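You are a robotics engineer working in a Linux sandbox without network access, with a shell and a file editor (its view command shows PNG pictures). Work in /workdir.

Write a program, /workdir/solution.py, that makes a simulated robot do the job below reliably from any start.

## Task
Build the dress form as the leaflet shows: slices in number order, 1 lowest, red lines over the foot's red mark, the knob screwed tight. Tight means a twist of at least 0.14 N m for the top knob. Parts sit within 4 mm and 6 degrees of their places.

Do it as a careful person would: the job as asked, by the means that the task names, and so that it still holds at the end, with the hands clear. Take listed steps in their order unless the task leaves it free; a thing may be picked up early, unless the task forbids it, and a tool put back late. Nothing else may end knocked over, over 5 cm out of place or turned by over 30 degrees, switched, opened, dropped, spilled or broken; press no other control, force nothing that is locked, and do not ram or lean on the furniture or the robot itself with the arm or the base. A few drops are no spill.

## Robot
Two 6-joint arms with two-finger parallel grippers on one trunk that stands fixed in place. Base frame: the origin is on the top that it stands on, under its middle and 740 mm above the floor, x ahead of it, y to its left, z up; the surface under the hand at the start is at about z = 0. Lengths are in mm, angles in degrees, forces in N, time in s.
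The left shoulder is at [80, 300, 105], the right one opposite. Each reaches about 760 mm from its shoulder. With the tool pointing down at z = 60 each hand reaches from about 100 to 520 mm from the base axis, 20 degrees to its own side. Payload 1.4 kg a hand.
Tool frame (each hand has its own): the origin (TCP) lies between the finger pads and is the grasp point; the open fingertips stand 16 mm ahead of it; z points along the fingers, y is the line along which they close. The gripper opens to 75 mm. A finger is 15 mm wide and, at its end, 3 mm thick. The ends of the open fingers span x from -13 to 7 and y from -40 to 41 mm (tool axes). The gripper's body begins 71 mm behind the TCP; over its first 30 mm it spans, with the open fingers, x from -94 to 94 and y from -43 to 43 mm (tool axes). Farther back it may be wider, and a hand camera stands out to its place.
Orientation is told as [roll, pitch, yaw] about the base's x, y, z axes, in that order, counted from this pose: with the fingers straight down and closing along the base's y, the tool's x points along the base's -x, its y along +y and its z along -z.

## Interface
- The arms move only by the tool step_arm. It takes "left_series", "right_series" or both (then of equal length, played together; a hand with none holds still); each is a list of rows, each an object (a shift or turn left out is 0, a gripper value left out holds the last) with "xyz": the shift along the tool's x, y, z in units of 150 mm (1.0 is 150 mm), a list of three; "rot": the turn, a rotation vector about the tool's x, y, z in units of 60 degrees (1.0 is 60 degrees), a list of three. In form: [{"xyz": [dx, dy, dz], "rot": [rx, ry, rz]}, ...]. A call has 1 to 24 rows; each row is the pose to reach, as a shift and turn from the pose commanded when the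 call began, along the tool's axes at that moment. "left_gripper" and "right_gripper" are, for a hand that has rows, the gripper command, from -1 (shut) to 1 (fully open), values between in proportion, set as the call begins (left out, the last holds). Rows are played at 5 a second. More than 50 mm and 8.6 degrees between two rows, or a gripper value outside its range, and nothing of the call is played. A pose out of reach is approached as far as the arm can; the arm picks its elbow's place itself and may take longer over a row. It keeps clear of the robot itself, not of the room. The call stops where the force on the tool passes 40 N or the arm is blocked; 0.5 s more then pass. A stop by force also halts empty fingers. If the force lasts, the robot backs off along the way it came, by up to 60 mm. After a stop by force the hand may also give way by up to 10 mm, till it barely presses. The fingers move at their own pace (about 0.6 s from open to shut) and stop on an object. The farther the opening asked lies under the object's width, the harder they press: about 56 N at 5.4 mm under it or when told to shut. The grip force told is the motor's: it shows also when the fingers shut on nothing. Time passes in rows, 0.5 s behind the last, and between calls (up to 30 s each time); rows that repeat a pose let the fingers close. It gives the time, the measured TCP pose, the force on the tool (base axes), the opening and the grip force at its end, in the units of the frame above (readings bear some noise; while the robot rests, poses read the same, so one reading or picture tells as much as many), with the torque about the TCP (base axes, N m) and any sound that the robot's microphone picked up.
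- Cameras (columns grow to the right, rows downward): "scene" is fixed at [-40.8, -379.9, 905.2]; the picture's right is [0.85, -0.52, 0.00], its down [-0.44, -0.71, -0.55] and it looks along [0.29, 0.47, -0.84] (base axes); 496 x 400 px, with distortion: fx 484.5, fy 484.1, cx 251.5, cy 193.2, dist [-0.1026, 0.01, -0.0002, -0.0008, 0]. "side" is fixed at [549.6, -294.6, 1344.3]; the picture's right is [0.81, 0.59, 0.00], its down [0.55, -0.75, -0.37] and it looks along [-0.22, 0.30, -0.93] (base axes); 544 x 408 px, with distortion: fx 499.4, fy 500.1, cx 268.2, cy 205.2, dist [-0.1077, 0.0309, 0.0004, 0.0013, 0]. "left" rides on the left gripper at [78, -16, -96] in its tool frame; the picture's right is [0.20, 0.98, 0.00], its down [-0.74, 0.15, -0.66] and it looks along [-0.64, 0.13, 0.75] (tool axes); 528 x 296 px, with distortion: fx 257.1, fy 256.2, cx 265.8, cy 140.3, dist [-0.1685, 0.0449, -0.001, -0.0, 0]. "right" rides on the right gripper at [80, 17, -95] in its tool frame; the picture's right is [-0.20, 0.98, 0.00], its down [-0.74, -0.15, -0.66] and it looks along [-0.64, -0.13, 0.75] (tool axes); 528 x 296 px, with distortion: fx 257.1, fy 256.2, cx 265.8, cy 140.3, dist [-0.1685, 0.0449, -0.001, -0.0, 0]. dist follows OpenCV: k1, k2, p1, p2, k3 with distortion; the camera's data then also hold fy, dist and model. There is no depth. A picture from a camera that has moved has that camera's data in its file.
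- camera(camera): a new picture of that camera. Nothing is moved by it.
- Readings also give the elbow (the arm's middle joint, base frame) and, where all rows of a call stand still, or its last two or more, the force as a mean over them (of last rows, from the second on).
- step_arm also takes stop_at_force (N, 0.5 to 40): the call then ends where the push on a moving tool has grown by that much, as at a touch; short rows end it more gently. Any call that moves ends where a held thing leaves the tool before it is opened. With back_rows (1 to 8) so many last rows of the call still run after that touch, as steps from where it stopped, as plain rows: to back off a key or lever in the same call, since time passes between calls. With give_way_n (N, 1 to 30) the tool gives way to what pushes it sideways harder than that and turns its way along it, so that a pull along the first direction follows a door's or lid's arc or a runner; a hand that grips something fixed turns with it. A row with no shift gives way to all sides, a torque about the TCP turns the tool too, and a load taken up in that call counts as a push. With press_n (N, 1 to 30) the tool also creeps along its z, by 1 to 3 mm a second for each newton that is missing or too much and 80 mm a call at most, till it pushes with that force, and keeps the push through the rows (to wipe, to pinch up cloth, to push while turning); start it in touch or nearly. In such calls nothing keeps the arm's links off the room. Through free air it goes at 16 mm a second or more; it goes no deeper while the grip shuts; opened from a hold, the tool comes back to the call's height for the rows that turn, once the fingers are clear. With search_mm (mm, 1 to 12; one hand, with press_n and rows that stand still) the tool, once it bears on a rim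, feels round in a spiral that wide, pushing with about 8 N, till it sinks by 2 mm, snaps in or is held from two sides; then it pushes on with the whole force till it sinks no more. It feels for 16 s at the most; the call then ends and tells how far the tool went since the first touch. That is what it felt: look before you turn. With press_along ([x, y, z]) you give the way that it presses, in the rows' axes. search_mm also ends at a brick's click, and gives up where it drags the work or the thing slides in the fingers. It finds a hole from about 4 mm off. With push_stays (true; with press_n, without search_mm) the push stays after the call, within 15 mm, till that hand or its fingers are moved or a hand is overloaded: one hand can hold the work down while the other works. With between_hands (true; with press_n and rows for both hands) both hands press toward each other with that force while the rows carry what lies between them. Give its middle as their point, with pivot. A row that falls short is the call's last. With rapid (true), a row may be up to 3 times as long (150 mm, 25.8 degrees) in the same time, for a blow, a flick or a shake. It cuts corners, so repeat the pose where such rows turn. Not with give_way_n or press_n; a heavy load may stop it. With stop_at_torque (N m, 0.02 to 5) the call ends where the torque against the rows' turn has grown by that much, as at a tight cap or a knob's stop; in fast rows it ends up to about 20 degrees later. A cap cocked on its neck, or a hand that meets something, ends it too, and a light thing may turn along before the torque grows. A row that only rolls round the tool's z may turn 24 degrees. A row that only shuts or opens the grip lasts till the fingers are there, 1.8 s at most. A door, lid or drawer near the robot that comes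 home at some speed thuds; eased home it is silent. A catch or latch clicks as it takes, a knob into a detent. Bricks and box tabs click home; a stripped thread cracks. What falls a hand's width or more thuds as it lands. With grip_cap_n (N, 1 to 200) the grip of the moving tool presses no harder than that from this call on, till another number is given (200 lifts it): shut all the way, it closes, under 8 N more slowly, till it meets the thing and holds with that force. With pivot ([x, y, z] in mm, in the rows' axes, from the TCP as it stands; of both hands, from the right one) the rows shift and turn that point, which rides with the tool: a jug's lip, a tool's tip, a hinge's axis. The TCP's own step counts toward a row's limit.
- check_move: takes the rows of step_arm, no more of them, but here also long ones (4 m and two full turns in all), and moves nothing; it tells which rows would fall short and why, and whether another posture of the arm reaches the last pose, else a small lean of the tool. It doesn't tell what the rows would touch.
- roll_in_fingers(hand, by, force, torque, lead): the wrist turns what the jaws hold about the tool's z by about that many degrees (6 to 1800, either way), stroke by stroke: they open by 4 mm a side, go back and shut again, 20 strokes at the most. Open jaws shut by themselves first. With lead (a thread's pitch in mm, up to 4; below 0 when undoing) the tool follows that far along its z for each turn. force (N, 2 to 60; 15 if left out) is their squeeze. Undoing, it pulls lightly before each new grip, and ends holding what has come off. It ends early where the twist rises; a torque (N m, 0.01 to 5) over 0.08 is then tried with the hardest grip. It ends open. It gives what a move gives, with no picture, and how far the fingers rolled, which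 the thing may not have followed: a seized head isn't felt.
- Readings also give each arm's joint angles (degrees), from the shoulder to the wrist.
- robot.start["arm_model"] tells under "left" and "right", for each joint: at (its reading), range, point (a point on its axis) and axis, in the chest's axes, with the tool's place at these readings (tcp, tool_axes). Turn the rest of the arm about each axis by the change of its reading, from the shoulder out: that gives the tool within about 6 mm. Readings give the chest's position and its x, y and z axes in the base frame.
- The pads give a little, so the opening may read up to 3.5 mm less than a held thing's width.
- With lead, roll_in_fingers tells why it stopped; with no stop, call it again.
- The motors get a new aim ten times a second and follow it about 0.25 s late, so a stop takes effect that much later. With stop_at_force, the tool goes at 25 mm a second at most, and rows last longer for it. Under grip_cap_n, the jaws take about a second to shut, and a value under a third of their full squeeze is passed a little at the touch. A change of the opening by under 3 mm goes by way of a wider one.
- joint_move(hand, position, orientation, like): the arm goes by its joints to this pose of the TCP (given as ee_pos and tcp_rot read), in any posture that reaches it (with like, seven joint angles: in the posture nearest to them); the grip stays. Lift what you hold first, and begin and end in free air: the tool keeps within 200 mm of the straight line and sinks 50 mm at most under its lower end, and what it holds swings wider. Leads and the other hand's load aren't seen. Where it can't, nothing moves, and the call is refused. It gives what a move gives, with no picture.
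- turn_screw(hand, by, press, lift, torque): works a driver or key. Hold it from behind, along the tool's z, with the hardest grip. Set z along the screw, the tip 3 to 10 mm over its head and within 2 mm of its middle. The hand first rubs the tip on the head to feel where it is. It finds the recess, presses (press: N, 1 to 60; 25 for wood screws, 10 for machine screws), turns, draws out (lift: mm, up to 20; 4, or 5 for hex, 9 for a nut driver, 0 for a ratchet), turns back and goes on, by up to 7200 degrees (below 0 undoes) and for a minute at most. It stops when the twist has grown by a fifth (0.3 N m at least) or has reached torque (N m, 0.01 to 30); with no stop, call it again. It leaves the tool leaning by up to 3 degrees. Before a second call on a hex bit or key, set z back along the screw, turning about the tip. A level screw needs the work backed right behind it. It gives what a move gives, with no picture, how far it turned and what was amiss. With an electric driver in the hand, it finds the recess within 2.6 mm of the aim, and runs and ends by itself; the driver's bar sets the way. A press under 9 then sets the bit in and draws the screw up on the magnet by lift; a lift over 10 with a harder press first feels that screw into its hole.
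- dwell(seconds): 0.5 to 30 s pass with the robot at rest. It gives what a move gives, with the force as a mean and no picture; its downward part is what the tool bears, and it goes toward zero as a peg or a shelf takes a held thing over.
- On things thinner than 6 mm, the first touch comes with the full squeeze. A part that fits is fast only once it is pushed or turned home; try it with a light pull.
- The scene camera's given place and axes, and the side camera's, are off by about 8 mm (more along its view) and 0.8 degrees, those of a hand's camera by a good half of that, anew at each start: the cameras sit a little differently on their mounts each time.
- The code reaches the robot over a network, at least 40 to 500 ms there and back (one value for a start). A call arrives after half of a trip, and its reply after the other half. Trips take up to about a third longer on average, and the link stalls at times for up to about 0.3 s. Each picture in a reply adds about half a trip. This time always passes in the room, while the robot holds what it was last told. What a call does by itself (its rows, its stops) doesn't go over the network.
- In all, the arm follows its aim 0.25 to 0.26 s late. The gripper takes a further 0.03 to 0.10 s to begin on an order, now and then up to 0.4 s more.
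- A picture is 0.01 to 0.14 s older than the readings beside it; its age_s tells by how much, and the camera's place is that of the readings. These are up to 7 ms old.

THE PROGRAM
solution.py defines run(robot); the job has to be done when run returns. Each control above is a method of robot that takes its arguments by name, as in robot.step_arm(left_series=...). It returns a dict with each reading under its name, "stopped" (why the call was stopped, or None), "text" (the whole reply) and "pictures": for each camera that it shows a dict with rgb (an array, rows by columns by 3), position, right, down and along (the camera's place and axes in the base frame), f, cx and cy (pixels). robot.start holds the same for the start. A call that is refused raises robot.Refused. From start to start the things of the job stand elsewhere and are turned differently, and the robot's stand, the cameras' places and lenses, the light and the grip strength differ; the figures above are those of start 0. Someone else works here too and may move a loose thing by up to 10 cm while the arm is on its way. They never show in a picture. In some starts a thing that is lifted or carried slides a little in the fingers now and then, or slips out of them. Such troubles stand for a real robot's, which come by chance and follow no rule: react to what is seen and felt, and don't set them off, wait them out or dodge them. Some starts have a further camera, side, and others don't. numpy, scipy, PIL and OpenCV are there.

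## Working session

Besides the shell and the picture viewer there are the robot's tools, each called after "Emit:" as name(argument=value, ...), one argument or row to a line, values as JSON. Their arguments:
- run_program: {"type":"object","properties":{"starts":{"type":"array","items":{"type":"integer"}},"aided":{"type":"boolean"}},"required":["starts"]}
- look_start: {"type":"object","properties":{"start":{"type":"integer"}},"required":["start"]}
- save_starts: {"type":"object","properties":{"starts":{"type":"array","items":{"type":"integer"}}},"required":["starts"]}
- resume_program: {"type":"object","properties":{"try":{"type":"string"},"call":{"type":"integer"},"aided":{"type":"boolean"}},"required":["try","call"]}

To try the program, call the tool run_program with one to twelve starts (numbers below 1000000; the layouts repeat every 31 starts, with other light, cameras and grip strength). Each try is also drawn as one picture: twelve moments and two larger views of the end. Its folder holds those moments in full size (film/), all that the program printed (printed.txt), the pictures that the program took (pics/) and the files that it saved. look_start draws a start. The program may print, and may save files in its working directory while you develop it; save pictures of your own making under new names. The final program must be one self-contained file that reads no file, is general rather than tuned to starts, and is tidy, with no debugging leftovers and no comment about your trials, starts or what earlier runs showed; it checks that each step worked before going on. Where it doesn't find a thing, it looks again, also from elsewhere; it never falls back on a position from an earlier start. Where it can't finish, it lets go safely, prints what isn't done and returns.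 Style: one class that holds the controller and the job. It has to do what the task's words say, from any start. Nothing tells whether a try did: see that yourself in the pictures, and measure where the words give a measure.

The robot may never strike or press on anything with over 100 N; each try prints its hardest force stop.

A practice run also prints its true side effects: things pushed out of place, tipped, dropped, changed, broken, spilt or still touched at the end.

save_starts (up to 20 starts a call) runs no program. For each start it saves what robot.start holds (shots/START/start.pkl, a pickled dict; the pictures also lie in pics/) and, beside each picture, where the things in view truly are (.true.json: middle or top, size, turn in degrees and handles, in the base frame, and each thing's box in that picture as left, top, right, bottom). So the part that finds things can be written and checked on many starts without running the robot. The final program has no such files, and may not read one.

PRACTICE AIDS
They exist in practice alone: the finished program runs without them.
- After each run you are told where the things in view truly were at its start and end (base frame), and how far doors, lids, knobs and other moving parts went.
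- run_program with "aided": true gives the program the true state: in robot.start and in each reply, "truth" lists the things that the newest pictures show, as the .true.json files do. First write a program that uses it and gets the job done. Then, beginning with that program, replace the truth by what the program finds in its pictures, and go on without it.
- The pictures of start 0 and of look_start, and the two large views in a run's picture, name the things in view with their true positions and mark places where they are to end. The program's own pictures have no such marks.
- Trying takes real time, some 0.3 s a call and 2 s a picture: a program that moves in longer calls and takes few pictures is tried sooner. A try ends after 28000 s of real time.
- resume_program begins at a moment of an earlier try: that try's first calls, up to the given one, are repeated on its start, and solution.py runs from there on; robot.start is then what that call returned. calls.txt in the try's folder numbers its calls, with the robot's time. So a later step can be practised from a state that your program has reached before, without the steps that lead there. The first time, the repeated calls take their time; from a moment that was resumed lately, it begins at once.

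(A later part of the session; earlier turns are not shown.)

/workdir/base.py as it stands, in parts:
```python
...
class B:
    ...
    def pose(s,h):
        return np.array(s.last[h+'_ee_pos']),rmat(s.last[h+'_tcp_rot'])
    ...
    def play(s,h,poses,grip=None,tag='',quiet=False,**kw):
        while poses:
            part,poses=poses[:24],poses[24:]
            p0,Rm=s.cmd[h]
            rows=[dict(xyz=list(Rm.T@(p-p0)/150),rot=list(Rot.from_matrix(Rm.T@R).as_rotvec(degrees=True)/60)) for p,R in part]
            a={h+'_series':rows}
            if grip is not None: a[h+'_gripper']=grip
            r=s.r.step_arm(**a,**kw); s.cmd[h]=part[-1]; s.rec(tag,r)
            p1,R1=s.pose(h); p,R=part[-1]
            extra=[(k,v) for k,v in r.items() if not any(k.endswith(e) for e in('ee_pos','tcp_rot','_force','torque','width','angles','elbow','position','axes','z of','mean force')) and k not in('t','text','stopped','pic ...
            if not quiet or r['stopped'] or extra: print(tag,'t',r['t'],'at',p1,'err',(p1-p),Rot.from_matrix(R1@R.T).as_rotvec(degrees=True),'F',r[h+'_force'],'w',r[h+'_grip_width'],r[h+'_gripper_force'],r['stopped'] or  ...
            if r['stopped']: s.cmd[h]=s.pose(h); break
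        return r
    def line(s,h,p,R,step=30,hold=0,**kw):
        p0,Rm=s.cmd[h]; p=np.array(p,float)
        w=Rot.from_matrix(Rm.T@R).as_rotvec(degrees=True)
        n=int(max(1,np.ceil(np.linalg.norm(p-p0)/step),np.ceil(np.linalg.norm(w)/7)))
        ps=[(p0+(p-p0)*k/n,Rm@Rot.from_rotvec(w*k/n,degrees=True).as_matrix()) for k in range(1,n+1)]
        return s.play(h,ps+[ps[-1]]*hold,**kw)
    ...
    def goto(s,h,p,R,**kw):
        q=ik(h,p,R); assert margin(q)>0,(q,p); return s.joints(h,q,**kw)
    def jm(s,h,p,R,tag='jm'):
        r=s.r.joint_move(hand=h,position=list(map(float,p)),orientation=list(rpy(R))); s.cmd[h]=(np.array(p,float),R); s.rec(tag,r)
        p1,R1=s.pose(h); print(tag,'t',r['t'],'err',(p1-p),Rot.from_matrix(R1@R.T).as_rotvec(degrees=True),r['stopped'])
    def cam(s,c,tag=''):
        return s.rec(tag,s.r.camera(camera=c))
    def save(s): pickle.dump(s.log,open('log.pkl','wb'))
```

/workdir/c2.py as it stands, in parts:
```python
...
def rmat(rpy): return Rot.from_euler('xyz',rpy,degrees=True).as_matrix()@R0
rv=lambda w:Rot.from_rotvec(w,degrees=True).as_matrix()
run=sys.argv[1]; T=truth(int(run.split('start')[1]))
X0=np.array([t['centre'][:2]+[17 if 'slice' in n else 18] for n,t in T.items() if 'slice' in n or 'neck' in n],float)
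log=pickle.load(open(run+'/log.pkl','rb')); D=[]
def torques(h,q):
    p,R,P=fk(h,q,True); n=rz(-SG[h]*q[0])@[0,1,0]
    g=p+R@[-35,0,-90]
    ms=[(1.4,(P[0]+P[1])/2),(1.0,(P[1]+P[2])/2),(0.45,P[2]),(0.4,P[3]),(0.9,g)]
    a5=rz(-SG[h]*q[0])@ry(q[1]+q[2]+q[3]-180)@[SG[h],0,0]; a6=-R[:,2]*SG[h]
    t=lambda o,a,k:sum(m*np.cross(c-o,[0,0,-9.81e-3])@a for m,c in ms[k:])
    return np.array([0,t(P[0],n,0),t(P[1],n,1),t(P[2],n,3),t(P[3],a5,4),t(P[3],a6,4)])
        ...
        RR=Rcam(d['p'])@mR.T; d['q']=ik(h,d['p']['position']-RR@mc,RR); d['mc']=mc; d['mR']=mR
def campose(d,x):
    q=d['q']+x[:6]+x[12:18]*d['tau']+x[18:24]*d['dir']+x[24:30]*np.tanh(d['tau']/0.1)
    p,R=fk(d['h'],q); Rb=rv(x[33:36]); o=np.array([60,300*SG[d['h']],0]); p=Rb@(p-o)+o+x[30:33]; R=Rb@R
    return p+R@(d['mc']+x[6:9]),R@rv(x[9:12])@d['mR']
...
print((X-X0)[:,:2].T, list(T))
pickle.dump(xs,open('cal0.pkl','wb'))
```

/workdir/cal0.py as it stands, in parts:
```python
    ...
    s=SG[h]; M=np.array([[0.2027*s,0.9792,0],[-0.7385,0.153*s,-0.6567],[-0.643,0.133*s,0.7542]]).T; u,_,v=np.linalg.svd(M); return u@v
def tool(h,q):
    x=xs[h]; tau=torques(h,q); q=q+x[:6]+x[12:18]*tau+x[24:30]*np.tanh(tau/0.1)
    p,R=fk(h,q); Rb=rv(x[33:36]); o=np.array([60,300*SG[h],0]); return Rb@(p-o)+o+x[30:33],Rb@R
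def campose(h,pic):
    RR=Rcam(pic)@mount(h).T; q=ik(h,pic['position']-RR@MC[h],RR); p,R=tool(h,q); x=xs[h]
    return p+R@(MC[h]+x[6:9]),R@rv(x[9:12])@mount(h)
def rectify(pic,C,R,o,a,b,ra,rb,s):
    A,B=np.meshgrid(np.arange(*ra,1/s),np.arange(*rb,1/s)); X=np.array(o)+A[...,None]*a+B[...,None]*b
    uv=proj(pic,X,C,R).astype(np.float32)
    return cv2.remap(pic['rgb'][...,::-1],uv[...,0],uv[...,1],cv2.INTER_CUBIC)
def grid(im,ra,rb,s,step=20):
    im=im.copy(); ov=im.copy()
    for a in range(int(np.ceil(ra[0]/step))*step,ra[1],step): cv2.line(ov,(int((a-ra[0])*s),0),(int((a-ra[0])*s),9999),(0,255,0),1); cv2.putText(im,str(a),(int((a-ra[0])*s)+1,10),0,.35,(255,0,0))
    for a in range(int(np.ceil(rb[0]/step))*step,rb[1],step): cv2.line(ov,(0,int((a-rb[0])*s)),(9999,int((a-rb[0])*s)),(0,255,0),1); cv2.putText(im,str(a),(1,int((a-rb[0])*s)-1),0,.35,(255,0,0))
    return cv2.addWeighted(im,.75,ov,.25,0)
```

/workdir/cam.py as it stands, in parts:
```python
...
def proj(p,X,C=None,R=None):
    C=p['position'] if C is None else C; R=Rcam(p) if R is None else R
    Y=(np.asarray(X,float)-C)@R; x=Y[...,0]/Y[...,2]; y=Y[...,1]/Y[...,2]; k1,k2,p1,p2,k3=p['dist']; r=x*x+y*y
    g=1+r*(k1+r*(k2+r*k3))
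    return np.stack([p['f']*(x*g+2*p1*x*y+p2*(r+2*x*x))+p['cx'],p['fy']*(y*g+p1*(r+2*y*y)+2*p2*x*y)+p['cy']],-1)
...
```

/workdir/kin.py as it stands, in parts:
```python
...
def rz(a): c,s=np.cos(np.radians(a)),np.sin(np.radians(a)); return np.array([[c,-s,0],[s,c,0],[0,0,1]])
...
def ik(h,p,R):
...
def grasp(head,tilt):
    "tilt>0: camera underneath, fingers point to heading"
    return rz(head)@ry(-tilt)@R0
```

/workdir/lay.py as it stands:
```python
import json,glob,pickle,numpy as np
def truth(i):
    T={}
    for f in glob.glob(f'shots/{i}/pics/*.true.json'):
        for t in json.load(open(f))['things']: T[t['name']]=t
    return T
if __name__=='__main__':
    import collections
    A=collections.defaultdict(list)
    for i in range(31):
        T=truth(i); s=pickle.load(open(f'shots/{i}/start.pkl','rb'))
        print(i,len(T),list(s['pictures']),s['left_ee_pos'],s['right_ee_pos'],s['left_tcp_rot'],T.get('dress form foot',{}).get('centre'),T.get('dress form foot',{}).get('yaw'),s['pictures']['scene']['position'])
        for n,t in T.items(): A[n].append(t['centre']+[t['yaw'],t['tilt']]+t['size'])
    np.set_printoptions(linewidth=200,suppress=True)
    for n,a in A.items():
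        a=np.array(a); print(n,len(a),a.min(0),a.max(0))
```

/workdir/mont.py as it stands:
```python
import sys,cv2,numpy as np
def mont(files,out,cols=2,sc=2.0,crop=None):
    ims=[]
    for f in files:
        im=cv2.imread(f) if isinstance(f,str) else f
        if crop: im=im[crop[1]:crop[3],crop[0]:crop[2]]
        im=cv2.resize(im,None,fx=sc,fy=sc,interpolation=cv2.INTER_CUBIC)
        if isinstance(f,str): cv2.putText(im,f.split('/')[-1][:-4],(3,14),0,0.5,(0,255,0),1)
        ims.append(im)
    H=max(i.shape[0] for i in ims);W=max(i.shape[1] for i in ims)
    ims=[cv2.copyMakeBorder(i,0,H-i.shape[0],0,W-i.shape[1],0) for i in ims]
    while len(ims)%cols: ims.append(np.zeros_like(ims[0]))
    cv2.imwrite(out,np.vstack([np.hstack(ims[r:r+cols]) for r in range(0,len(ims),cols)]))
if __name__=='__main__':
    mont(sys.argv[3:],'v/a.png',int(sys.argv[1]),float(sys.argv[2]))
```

View /workdir/v/a.png

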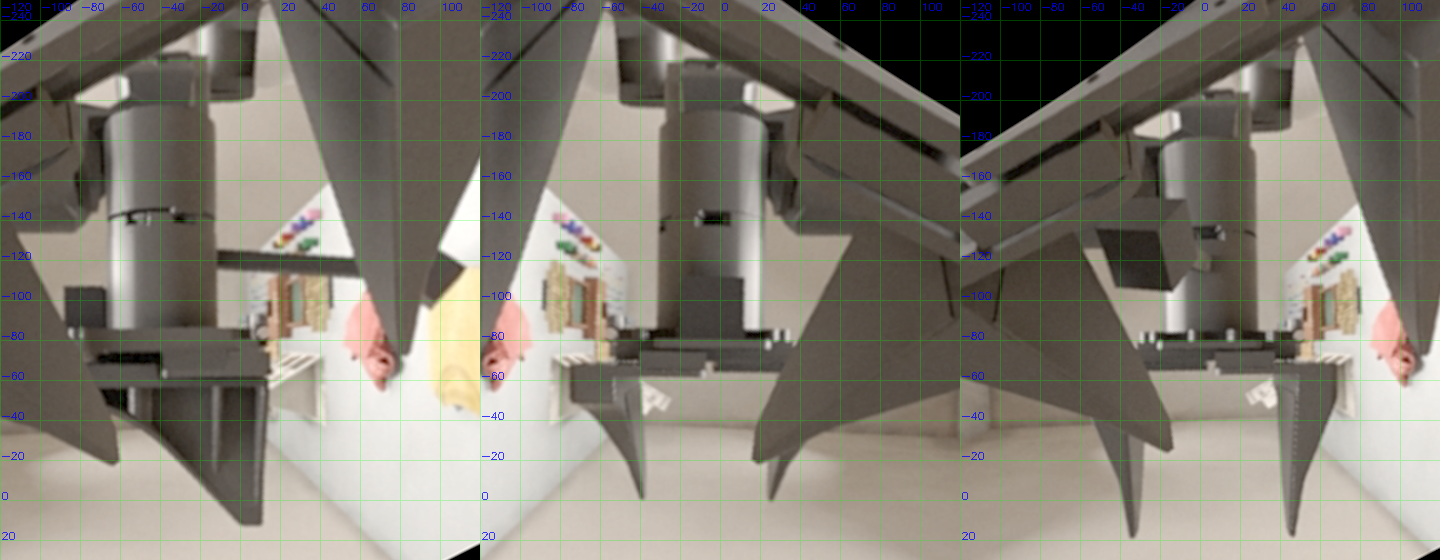

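View /workdir/v/b.png

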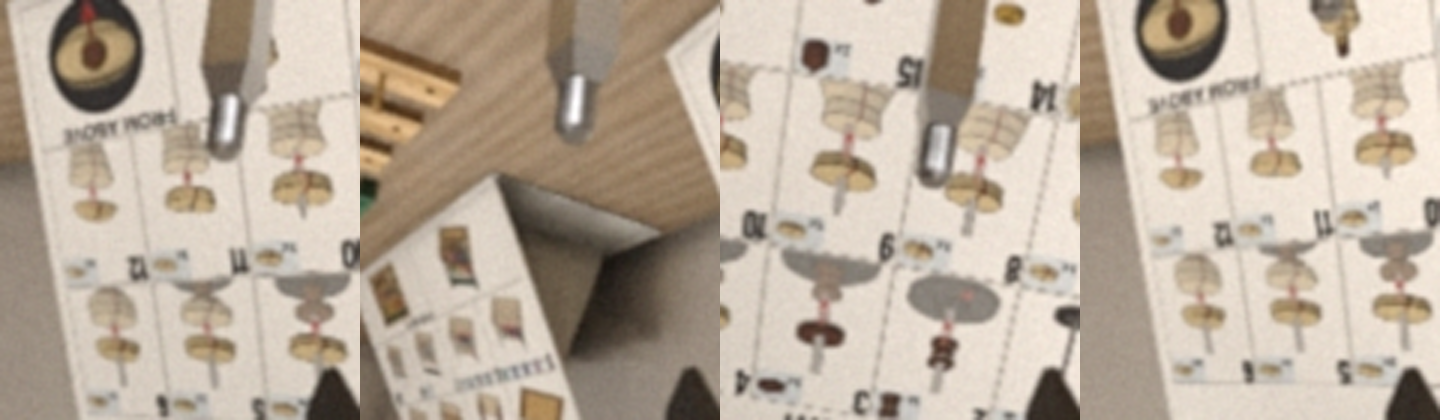

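```bash
cd /workdir; cat > g2.py <<'E'
from cal0 import *
from mont import mont
from lay import truth
T=truth(0)
log=pickle.load(open('runs/006_start0/log.pkl','rb')); out=[]
for t,e in log:
    if t.startswith('part'):
        pic=e['pictures']['left']; C,R=campose('left',pic); c=np.array(T[t[5:]]['centre'],float); c[2]=min(c[2],16)
        u=proj(pic,c,C,R)
        if not(30<u[0]<500 and 20<u[1]<200) or (c-C)@R[:,2]<0: continue
        r=max(T[t[5:]]['size'][0],40)*0.62*257/((c-C)@R[:,2])
        M=np.array([[r/120,0,u[0]-r],[0,r/120,u[1]-r]])
        out.append(cv2.warpAffine(pic['rgb'][...,::-1],M,(240,240),flags=cv2.INTER_CUBIC|cv2.WARP_INVERSE_MAP))
mont(out,'v/a.png',8,1)
E
python3 g2.py
```

```text
(no output)
```

View /workdir/v/a.png

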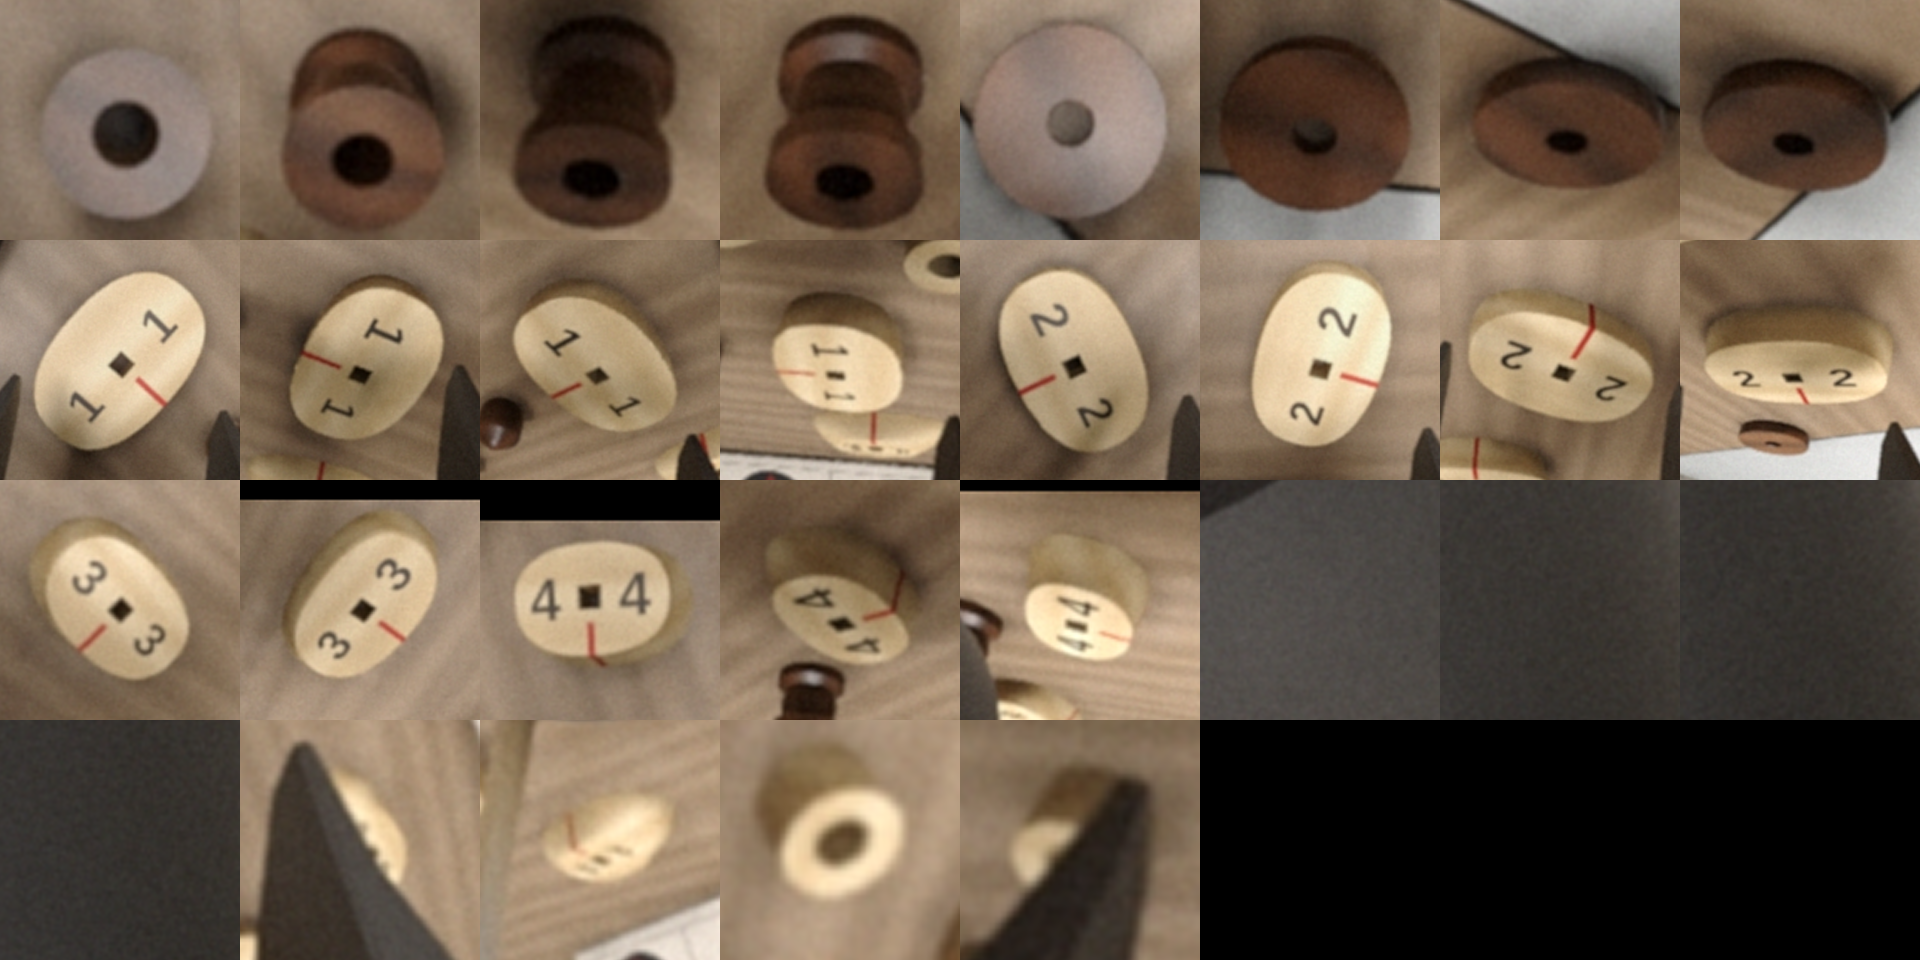

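```bash
cd /workdir; python3 - <<'E'
import pickle
xs=pickle.load(open('cal0.pkl','rb'))
src=open('c2.py').read()
s='rv=lambda w:Rot.from_rotvec(w,degrees=True).as_matrix()\n'+'xs={%s}\n'%','.join("'%s':np.array(%s)"%(h,x.round(4).tolist()) for h,x in xs.items())+src[src.index('def torques'):src.index('prev={}')]
c=open('cal0.py').read(); s+=c[c.index('def tool'):c.index('def campose')]
s+='''
def read(h,p,R):
    p=np.array(p,float); a,A=p.copy(),R.copy()
    for _ in range(5):
        b,Bm=tool(h,ik(h,a,A)); a=a+p-b; A=R@Bm.T@A
    return a,A
def true(b,h): return tool(h,ik(h,*b.pose(h)))
'''
open('calx.py','w').write(s)
E
sed -i "s/if r\['stopped'\]: s.cmd\[h\]=s.pose(h); break/if r['stopped'] or any('out of reach' in k for k in r): s.cmd[h]=s.pose(h); break/" base.py
sed -i "s/'F',r\[h+'_force'\],/'F',r[h+'_force'],'T',r[h+'_ft_torque'],/" base.py
cat > exp.py <<'E'
def run(robot):
    b=B(robot); h='left'
    G=lambda w:w/37.5-1
    def L(p,R,**k): return b.line(h,*read(h,p,R),**k)
    def J(p,R,**k): return b.goto(h,*read(h,p,R),**k)
    def tr(*names):
        r=b.cam('side','side'); print([(t['name'],t['centre'],t['yaw'],t['tilt'],[(k,v) for k,v in t.items() if k not in('name','centre','yaw','tilt','size','box','foot_top_z')]) for t in r['truth'] if any(n in t['name'] for n in names)])
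    try:
        b.jm('left',[380,300,300],grasp(0,35))
        b.jm('right',[300,-300,300],grasp(0,35))
        # slice 2 as a test piece
        for name,c,head,w,place in(('stem',[259,219],40,50,-35),('two',[419,298],-22,75,None)):
            R=grasp(head,33); p=np.r_[c,19.]-rz(head)@[5,0,0]
            J(p+[0,0,290],R,grip=G(w),quiet=True); L(p+[0,0,50],R,quiet=True); b.cam(h,'pre')
            L(p,R,step=10,hold=2,tag='down'); b.cam(h,'at')
            L(p,R,hold=4,grip=-1,tag='shut'); b.cam(h,'shut')
            L(p+[0,0,270],R,tag='up',hold=2); b.cam(h,'held')
            if place is None: place=-91
            R=grasp(place,33 if name=='stem' else 40); p=np.array([329,107,275.])-rz(place)@[5,0,0]
            if name=='two':
                L(np.r_[c,22.]-rz(head)@[5,0,0],grasp(head,33),tag='back'); L(np.r_[c,22.]-rz(head)@[5,0,0],grasp(head,33),grip=1,hold=3); L(np.r_[c,290.],grasp(head,33),tag='back'); break
            J(p,R,tag='over',); L(p,R,hold=2); b.cam(h,'over')
            L(p-[0,0,35],R,step=4,stop_at_force=8,tag='ins'); b.cam(h,'in'); print(true(b,h)[0])
            L(p-[0,0,90],R,step=8,stop_at_force=8,tag='ins'); b.cam(h,'in'); print(true(b,h)[0])
            r=b.line(h,*b.cmd[h],grip=G(w),hold=4,tag='open'); print(r['text'][-200:]); tr('stem','foot')
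            L(p+[0,0,20],R,tag='out')
        # turn the foot by its rod
        R=grasp(-50,40); p=np.array([329,107,215.])
        J(p+[0,0,80],R,grip=G(50),quiet=True); L(p,R,tag='rod'); L(p,R,grip=-1,hold=5,tag='shut'); b.cam(h,'rod'); tr('foot')
        for a in(5,10,20,30):
            L(p,grasp(-50+a,40),hold=2,tag='turn'); tr('foot')
        L(p+[0,0,12],grasp(-20,40),hold=3,tag='lift'); tr('foot')
        L(p+[0,0,12],grasp(-50,40),hold=3,tag='lift'); tr('foot')
        L(p,grasp(-50,40),hold=3,tag='set'); L(p,grasp(-50,40),hold=3,grip=G(50)); L(p+[0,0,80],R); tr('foot')
    finally: b.save()
E
cat kin.py base.py calx.py exp.py > solution.py
```

```text
(no output)
```

Emit:
run_program(
  starts=[0],
  aided=true,
)

```text
start 0: the program crashed; ended at 3 s after 2 calls; force stops 0; side effects: none; picture: runs/007_start0/film.png
truly, at the start (base frame, mm): dress form foot middle [329.0, 107.0, 125.0], turned -91.0 degrees; turned stem middle [259.0, 219.0, 16.0], turned 3.0 degrees; hem plate middle [509.0, 387.0, 5.0], turned -16.0 degrees; number one slice middle [342.0, -16.0, 9.0], turned 0.0 degrees; number two slice middle [419.0, 298.0, 9.0], turned 158.0 degrees; number three slice middle [192.0, 178.0, 9.0], turned -101.0 degrees; number four slice middle [226.0, 289.0, 9.0], turned 158.0 degrees; number five slice middle [232.0, -55.0, 9.0], turned 76.0 degrees; number six slice middle [108.0, 26.0, 9.0], turned 114.0 degrees; number seven slice middle [348.0, -162.0, 9.0], turned -170.0 degrees; number eight slice middle [373.0, 205.0, 9.0], turned 179.0 degrees; number nine slice middle [446.0, -1.0, 9.0], turned -84.0 degrees; pale neck middle [258.0, 24.0, 9.0], turned 86.0 degrees; brass collar middle [229.0, -201.0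, 5.0], turned 144.0 degrees; top knob middle [349.0, -89.0, 14.0], turned -45.0 degrees; peg rail middle [330.0, -276.0, 22.0], turned 0.0 degrees
truly, at the end (base frame, mm): dress form foot middle [329.0, 107.0, 125.0], turned -91.0 degrees; turned stem middle [259.0, 219.0, 16.0], turned 3.0 degrees; hem plate middle [509.0, 387.0, 5.0], turned -16.0 degrees; number one slice middle [342.0, -16.0, 9.0], turned 0.0 degrees; number two slice middle [419.0, 298.0, 9.0], turned 158.0 degrees; number three slice middle [192.0, 178.0, 9.0], turned -101.0 degrees; number four slice middle [226.0, 289.0, 9.0], turned 158.0 degrees; number five slice middle [232.0, -55.0, 9.0], turned 76.0 degrees; number six slice middle [108.0, 26.0, 9.0], turned 114.0 degrees; number seven slice middle [348.0, -162.0, 9.0], turned -170.0 degrees; number eight slice middle [373.0, 205.0, 9.0], turned 179.0 degrees; number nine slice middle [446.0, -1.0, 9.0], turned -84.0 degrees; pale neck middle [258.0, 24.0, 9.0], turned 86.0 degrees; brass collar middle [229.0, -201.0, 5.0], turned 144.0 degrees; top knob middle [349.0, -89.0, 14.0], turned -45.0 degrees; peg rail middle [330.0, -276.0, 22.0], turned 0.0 degrees
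jm t 1.1 err [ 0.7 -0.6  6.2] [-0.1 -1.9 -0.1] None
jm t 2.5 err [0.  0.4 2.8] [ 0.1 -0.5  0.1] None
Traceback (most recent call last):
  File "solution.py", line 116, in run
    J(p+[0,0,290],R,grip=G(w),quiet=True); L(p+[0,0,50],R,quiet=True); b.cam(h,'pre')
    ~^^^^^^^^^^^^^^^^^^^^^^^^^^^^^^^^^^^^
  File "solution.py", line 107, in J
    def J(p,R,**k): return b.goto(h,*read(h,p,R),**k)
                           ~~~~~~^^^^^^^^^^^^^^^^^^^^
  File "solution.py", line 77, in goto
    q=ik(h,p,R); assert margin(q)>0,(q,p); return s.joints(h,q,**kw)
                        ^^^^^^^^^^^
AssertionError: (array([ 35.9,  -1.8,  61.2, 113.9, 123.2,  74. ]), array([260.8, 223.2, 309.1]))
```

```bash
cd /workdir; cat > g3.py <<'E'
from cal0 import *
from mont import mont
log=pickle.load(open('runs/005_start0/log.pkl','rb')); S=[]
ra,rb=(-650,750),(-150,800)
own=[e for t,e in pickle.load(open('runs/006_start0/log.pkl','rb')) if t=='own']
for t,e in log:
    if t=='cal':
        h=list(e['pictures'])[0]; pic=dict(e['pictures'][h]); C,R=campose(h,pic)
        g=pic['rgb'].max(2); m=cv2.morphologyEx((g<100).astype(np.uint8),cv2.MORPH_OPEN,np.ones((5,5))); n,l=cv2.connectedComponents(m); m=cv2.dilate((l==l[-3,300]).astype(np.uint8),np.ones((9,9)))
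        pic['rgb']=np.maximum(pic['rgb'],1)*(1-m[...,None])
        im=rectify(pic,C,R,[0,0,0],np.array([0,1,0]),np.array([1,0,0]),ra,rb,0.7).astype(np.float32)
        bad=cv2.dilate((im.max(2)==0).astype(np.uint8),np.ones((7,7)))>0; im[bad]=np.nan; S.append(im)
import warnings; warnings.simplefilter('ignore')
M=np.nan_to_num(np.nanmedian(S,0)).astype(np.uint8)
a=grid(M,ra,rb,0.7,100)
pic=[e for t,e in log if t=='cal'][6]['pictures']['left']
cv2.imwrite('v/a.png',np.hstack([a,cv2.copyMakeBorder(np.vstack([own[1]['pictures']['left']['rgb'][...,::-1],pic['rgb'][...,::-1]]),0,a.shape[0]-592,0,0,0)]))
# leaflet corners by triangulation of the white quad
def quad(pic):
    im=pic['rgb'].astype(int); m=((im.min(2)>165)&(im[...,0]-im[...,2]<32)).astype(np.uint8); return m
from scipy.optimize import least_squares
cal=[e for t,e in log if t=='cal']
def tri(obs):
    f=lambda X:np.concatenate([proj(cal[k]['pictures']['left'],X,*campose('left',cal[k]['pictures']['left']))-np.array(u)/0.95 for k,u in obs]); s=least_squares(f,[550,0,100]); print(s.x.round(0),np.abs(s.fun).max().round(1))
tri([(3,(1713-1506,77)),(10,(1203-1004,661-562)),(12,(211,894-843))])
tri([(3,(1563-1506,78)),(10,(1071-1004,659-562)),(12,(7,902-843))])
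tri([(1,(715-502,215)),(9,(722-502,769-562)),(15,(1697-1506,1078-843))])
E
python3 g3.py
```

```text
[ 613. -212. -188.] 24.5
[ 684. -129.  266.] 1.6
[510. 293. -19.] 8.1
```

View /workdir/v/a.png

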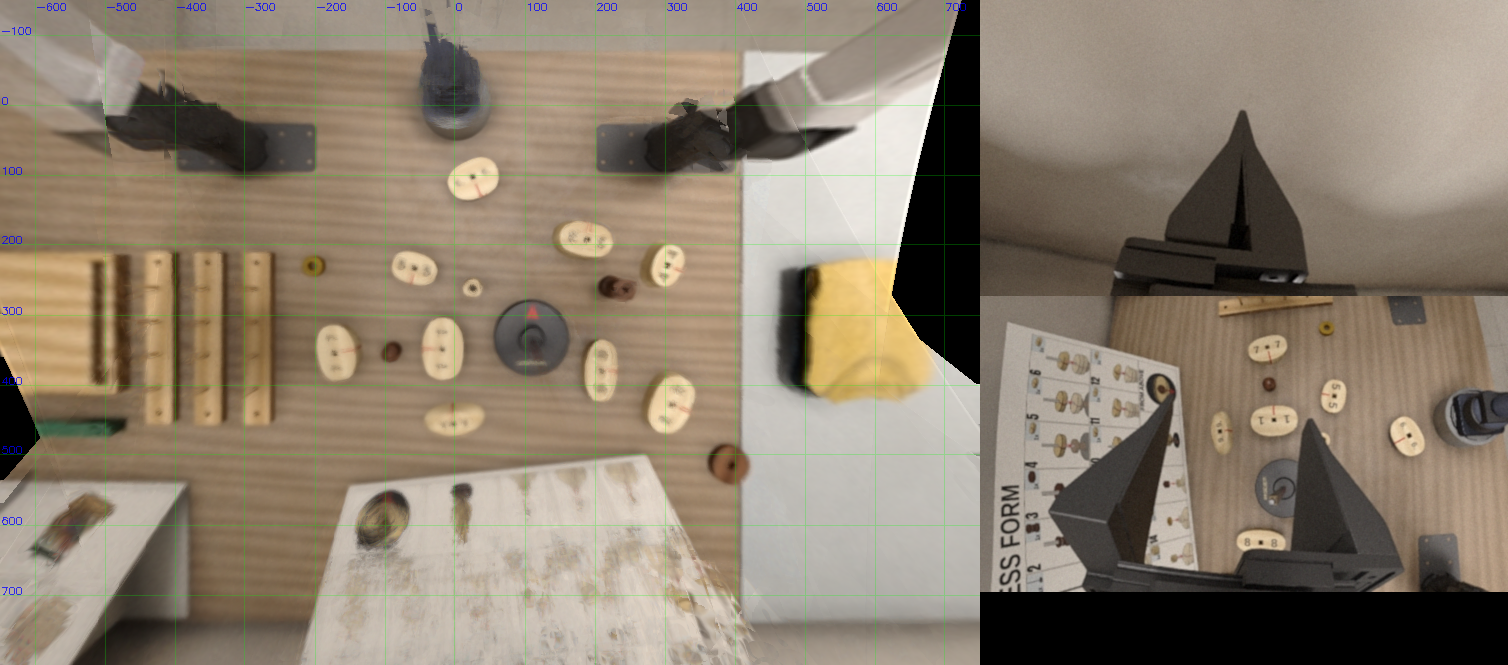

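```bash
cd /workdir; cat > g4.py <<'E'
from cal0 import *
from mont import mont
out=[]
ra,rb=(-600,950),(-50,800)
for i in range(31):
    s=pickle.load(open(f'shots/{i}/start.pkl','rb')); pic=s['pictures']['side']
    im=rectify(pic,None,None,[0,0,0],np.array([0,1,0]),np.array([1,0,0]),ra,rb,0.255)
    for x in(500,600): cv2.line(im,(0,int((x+50)*.255)),(999,int((x+50)*.255)),(0,255,0),1)
    cv2.putText(im,str(i),(5,20),0,0.7,(0,255,255),2); out.append(im)
mont(out,'v/a.png',5,1)
E
python3 g4.py
```

```text
(no output)
```

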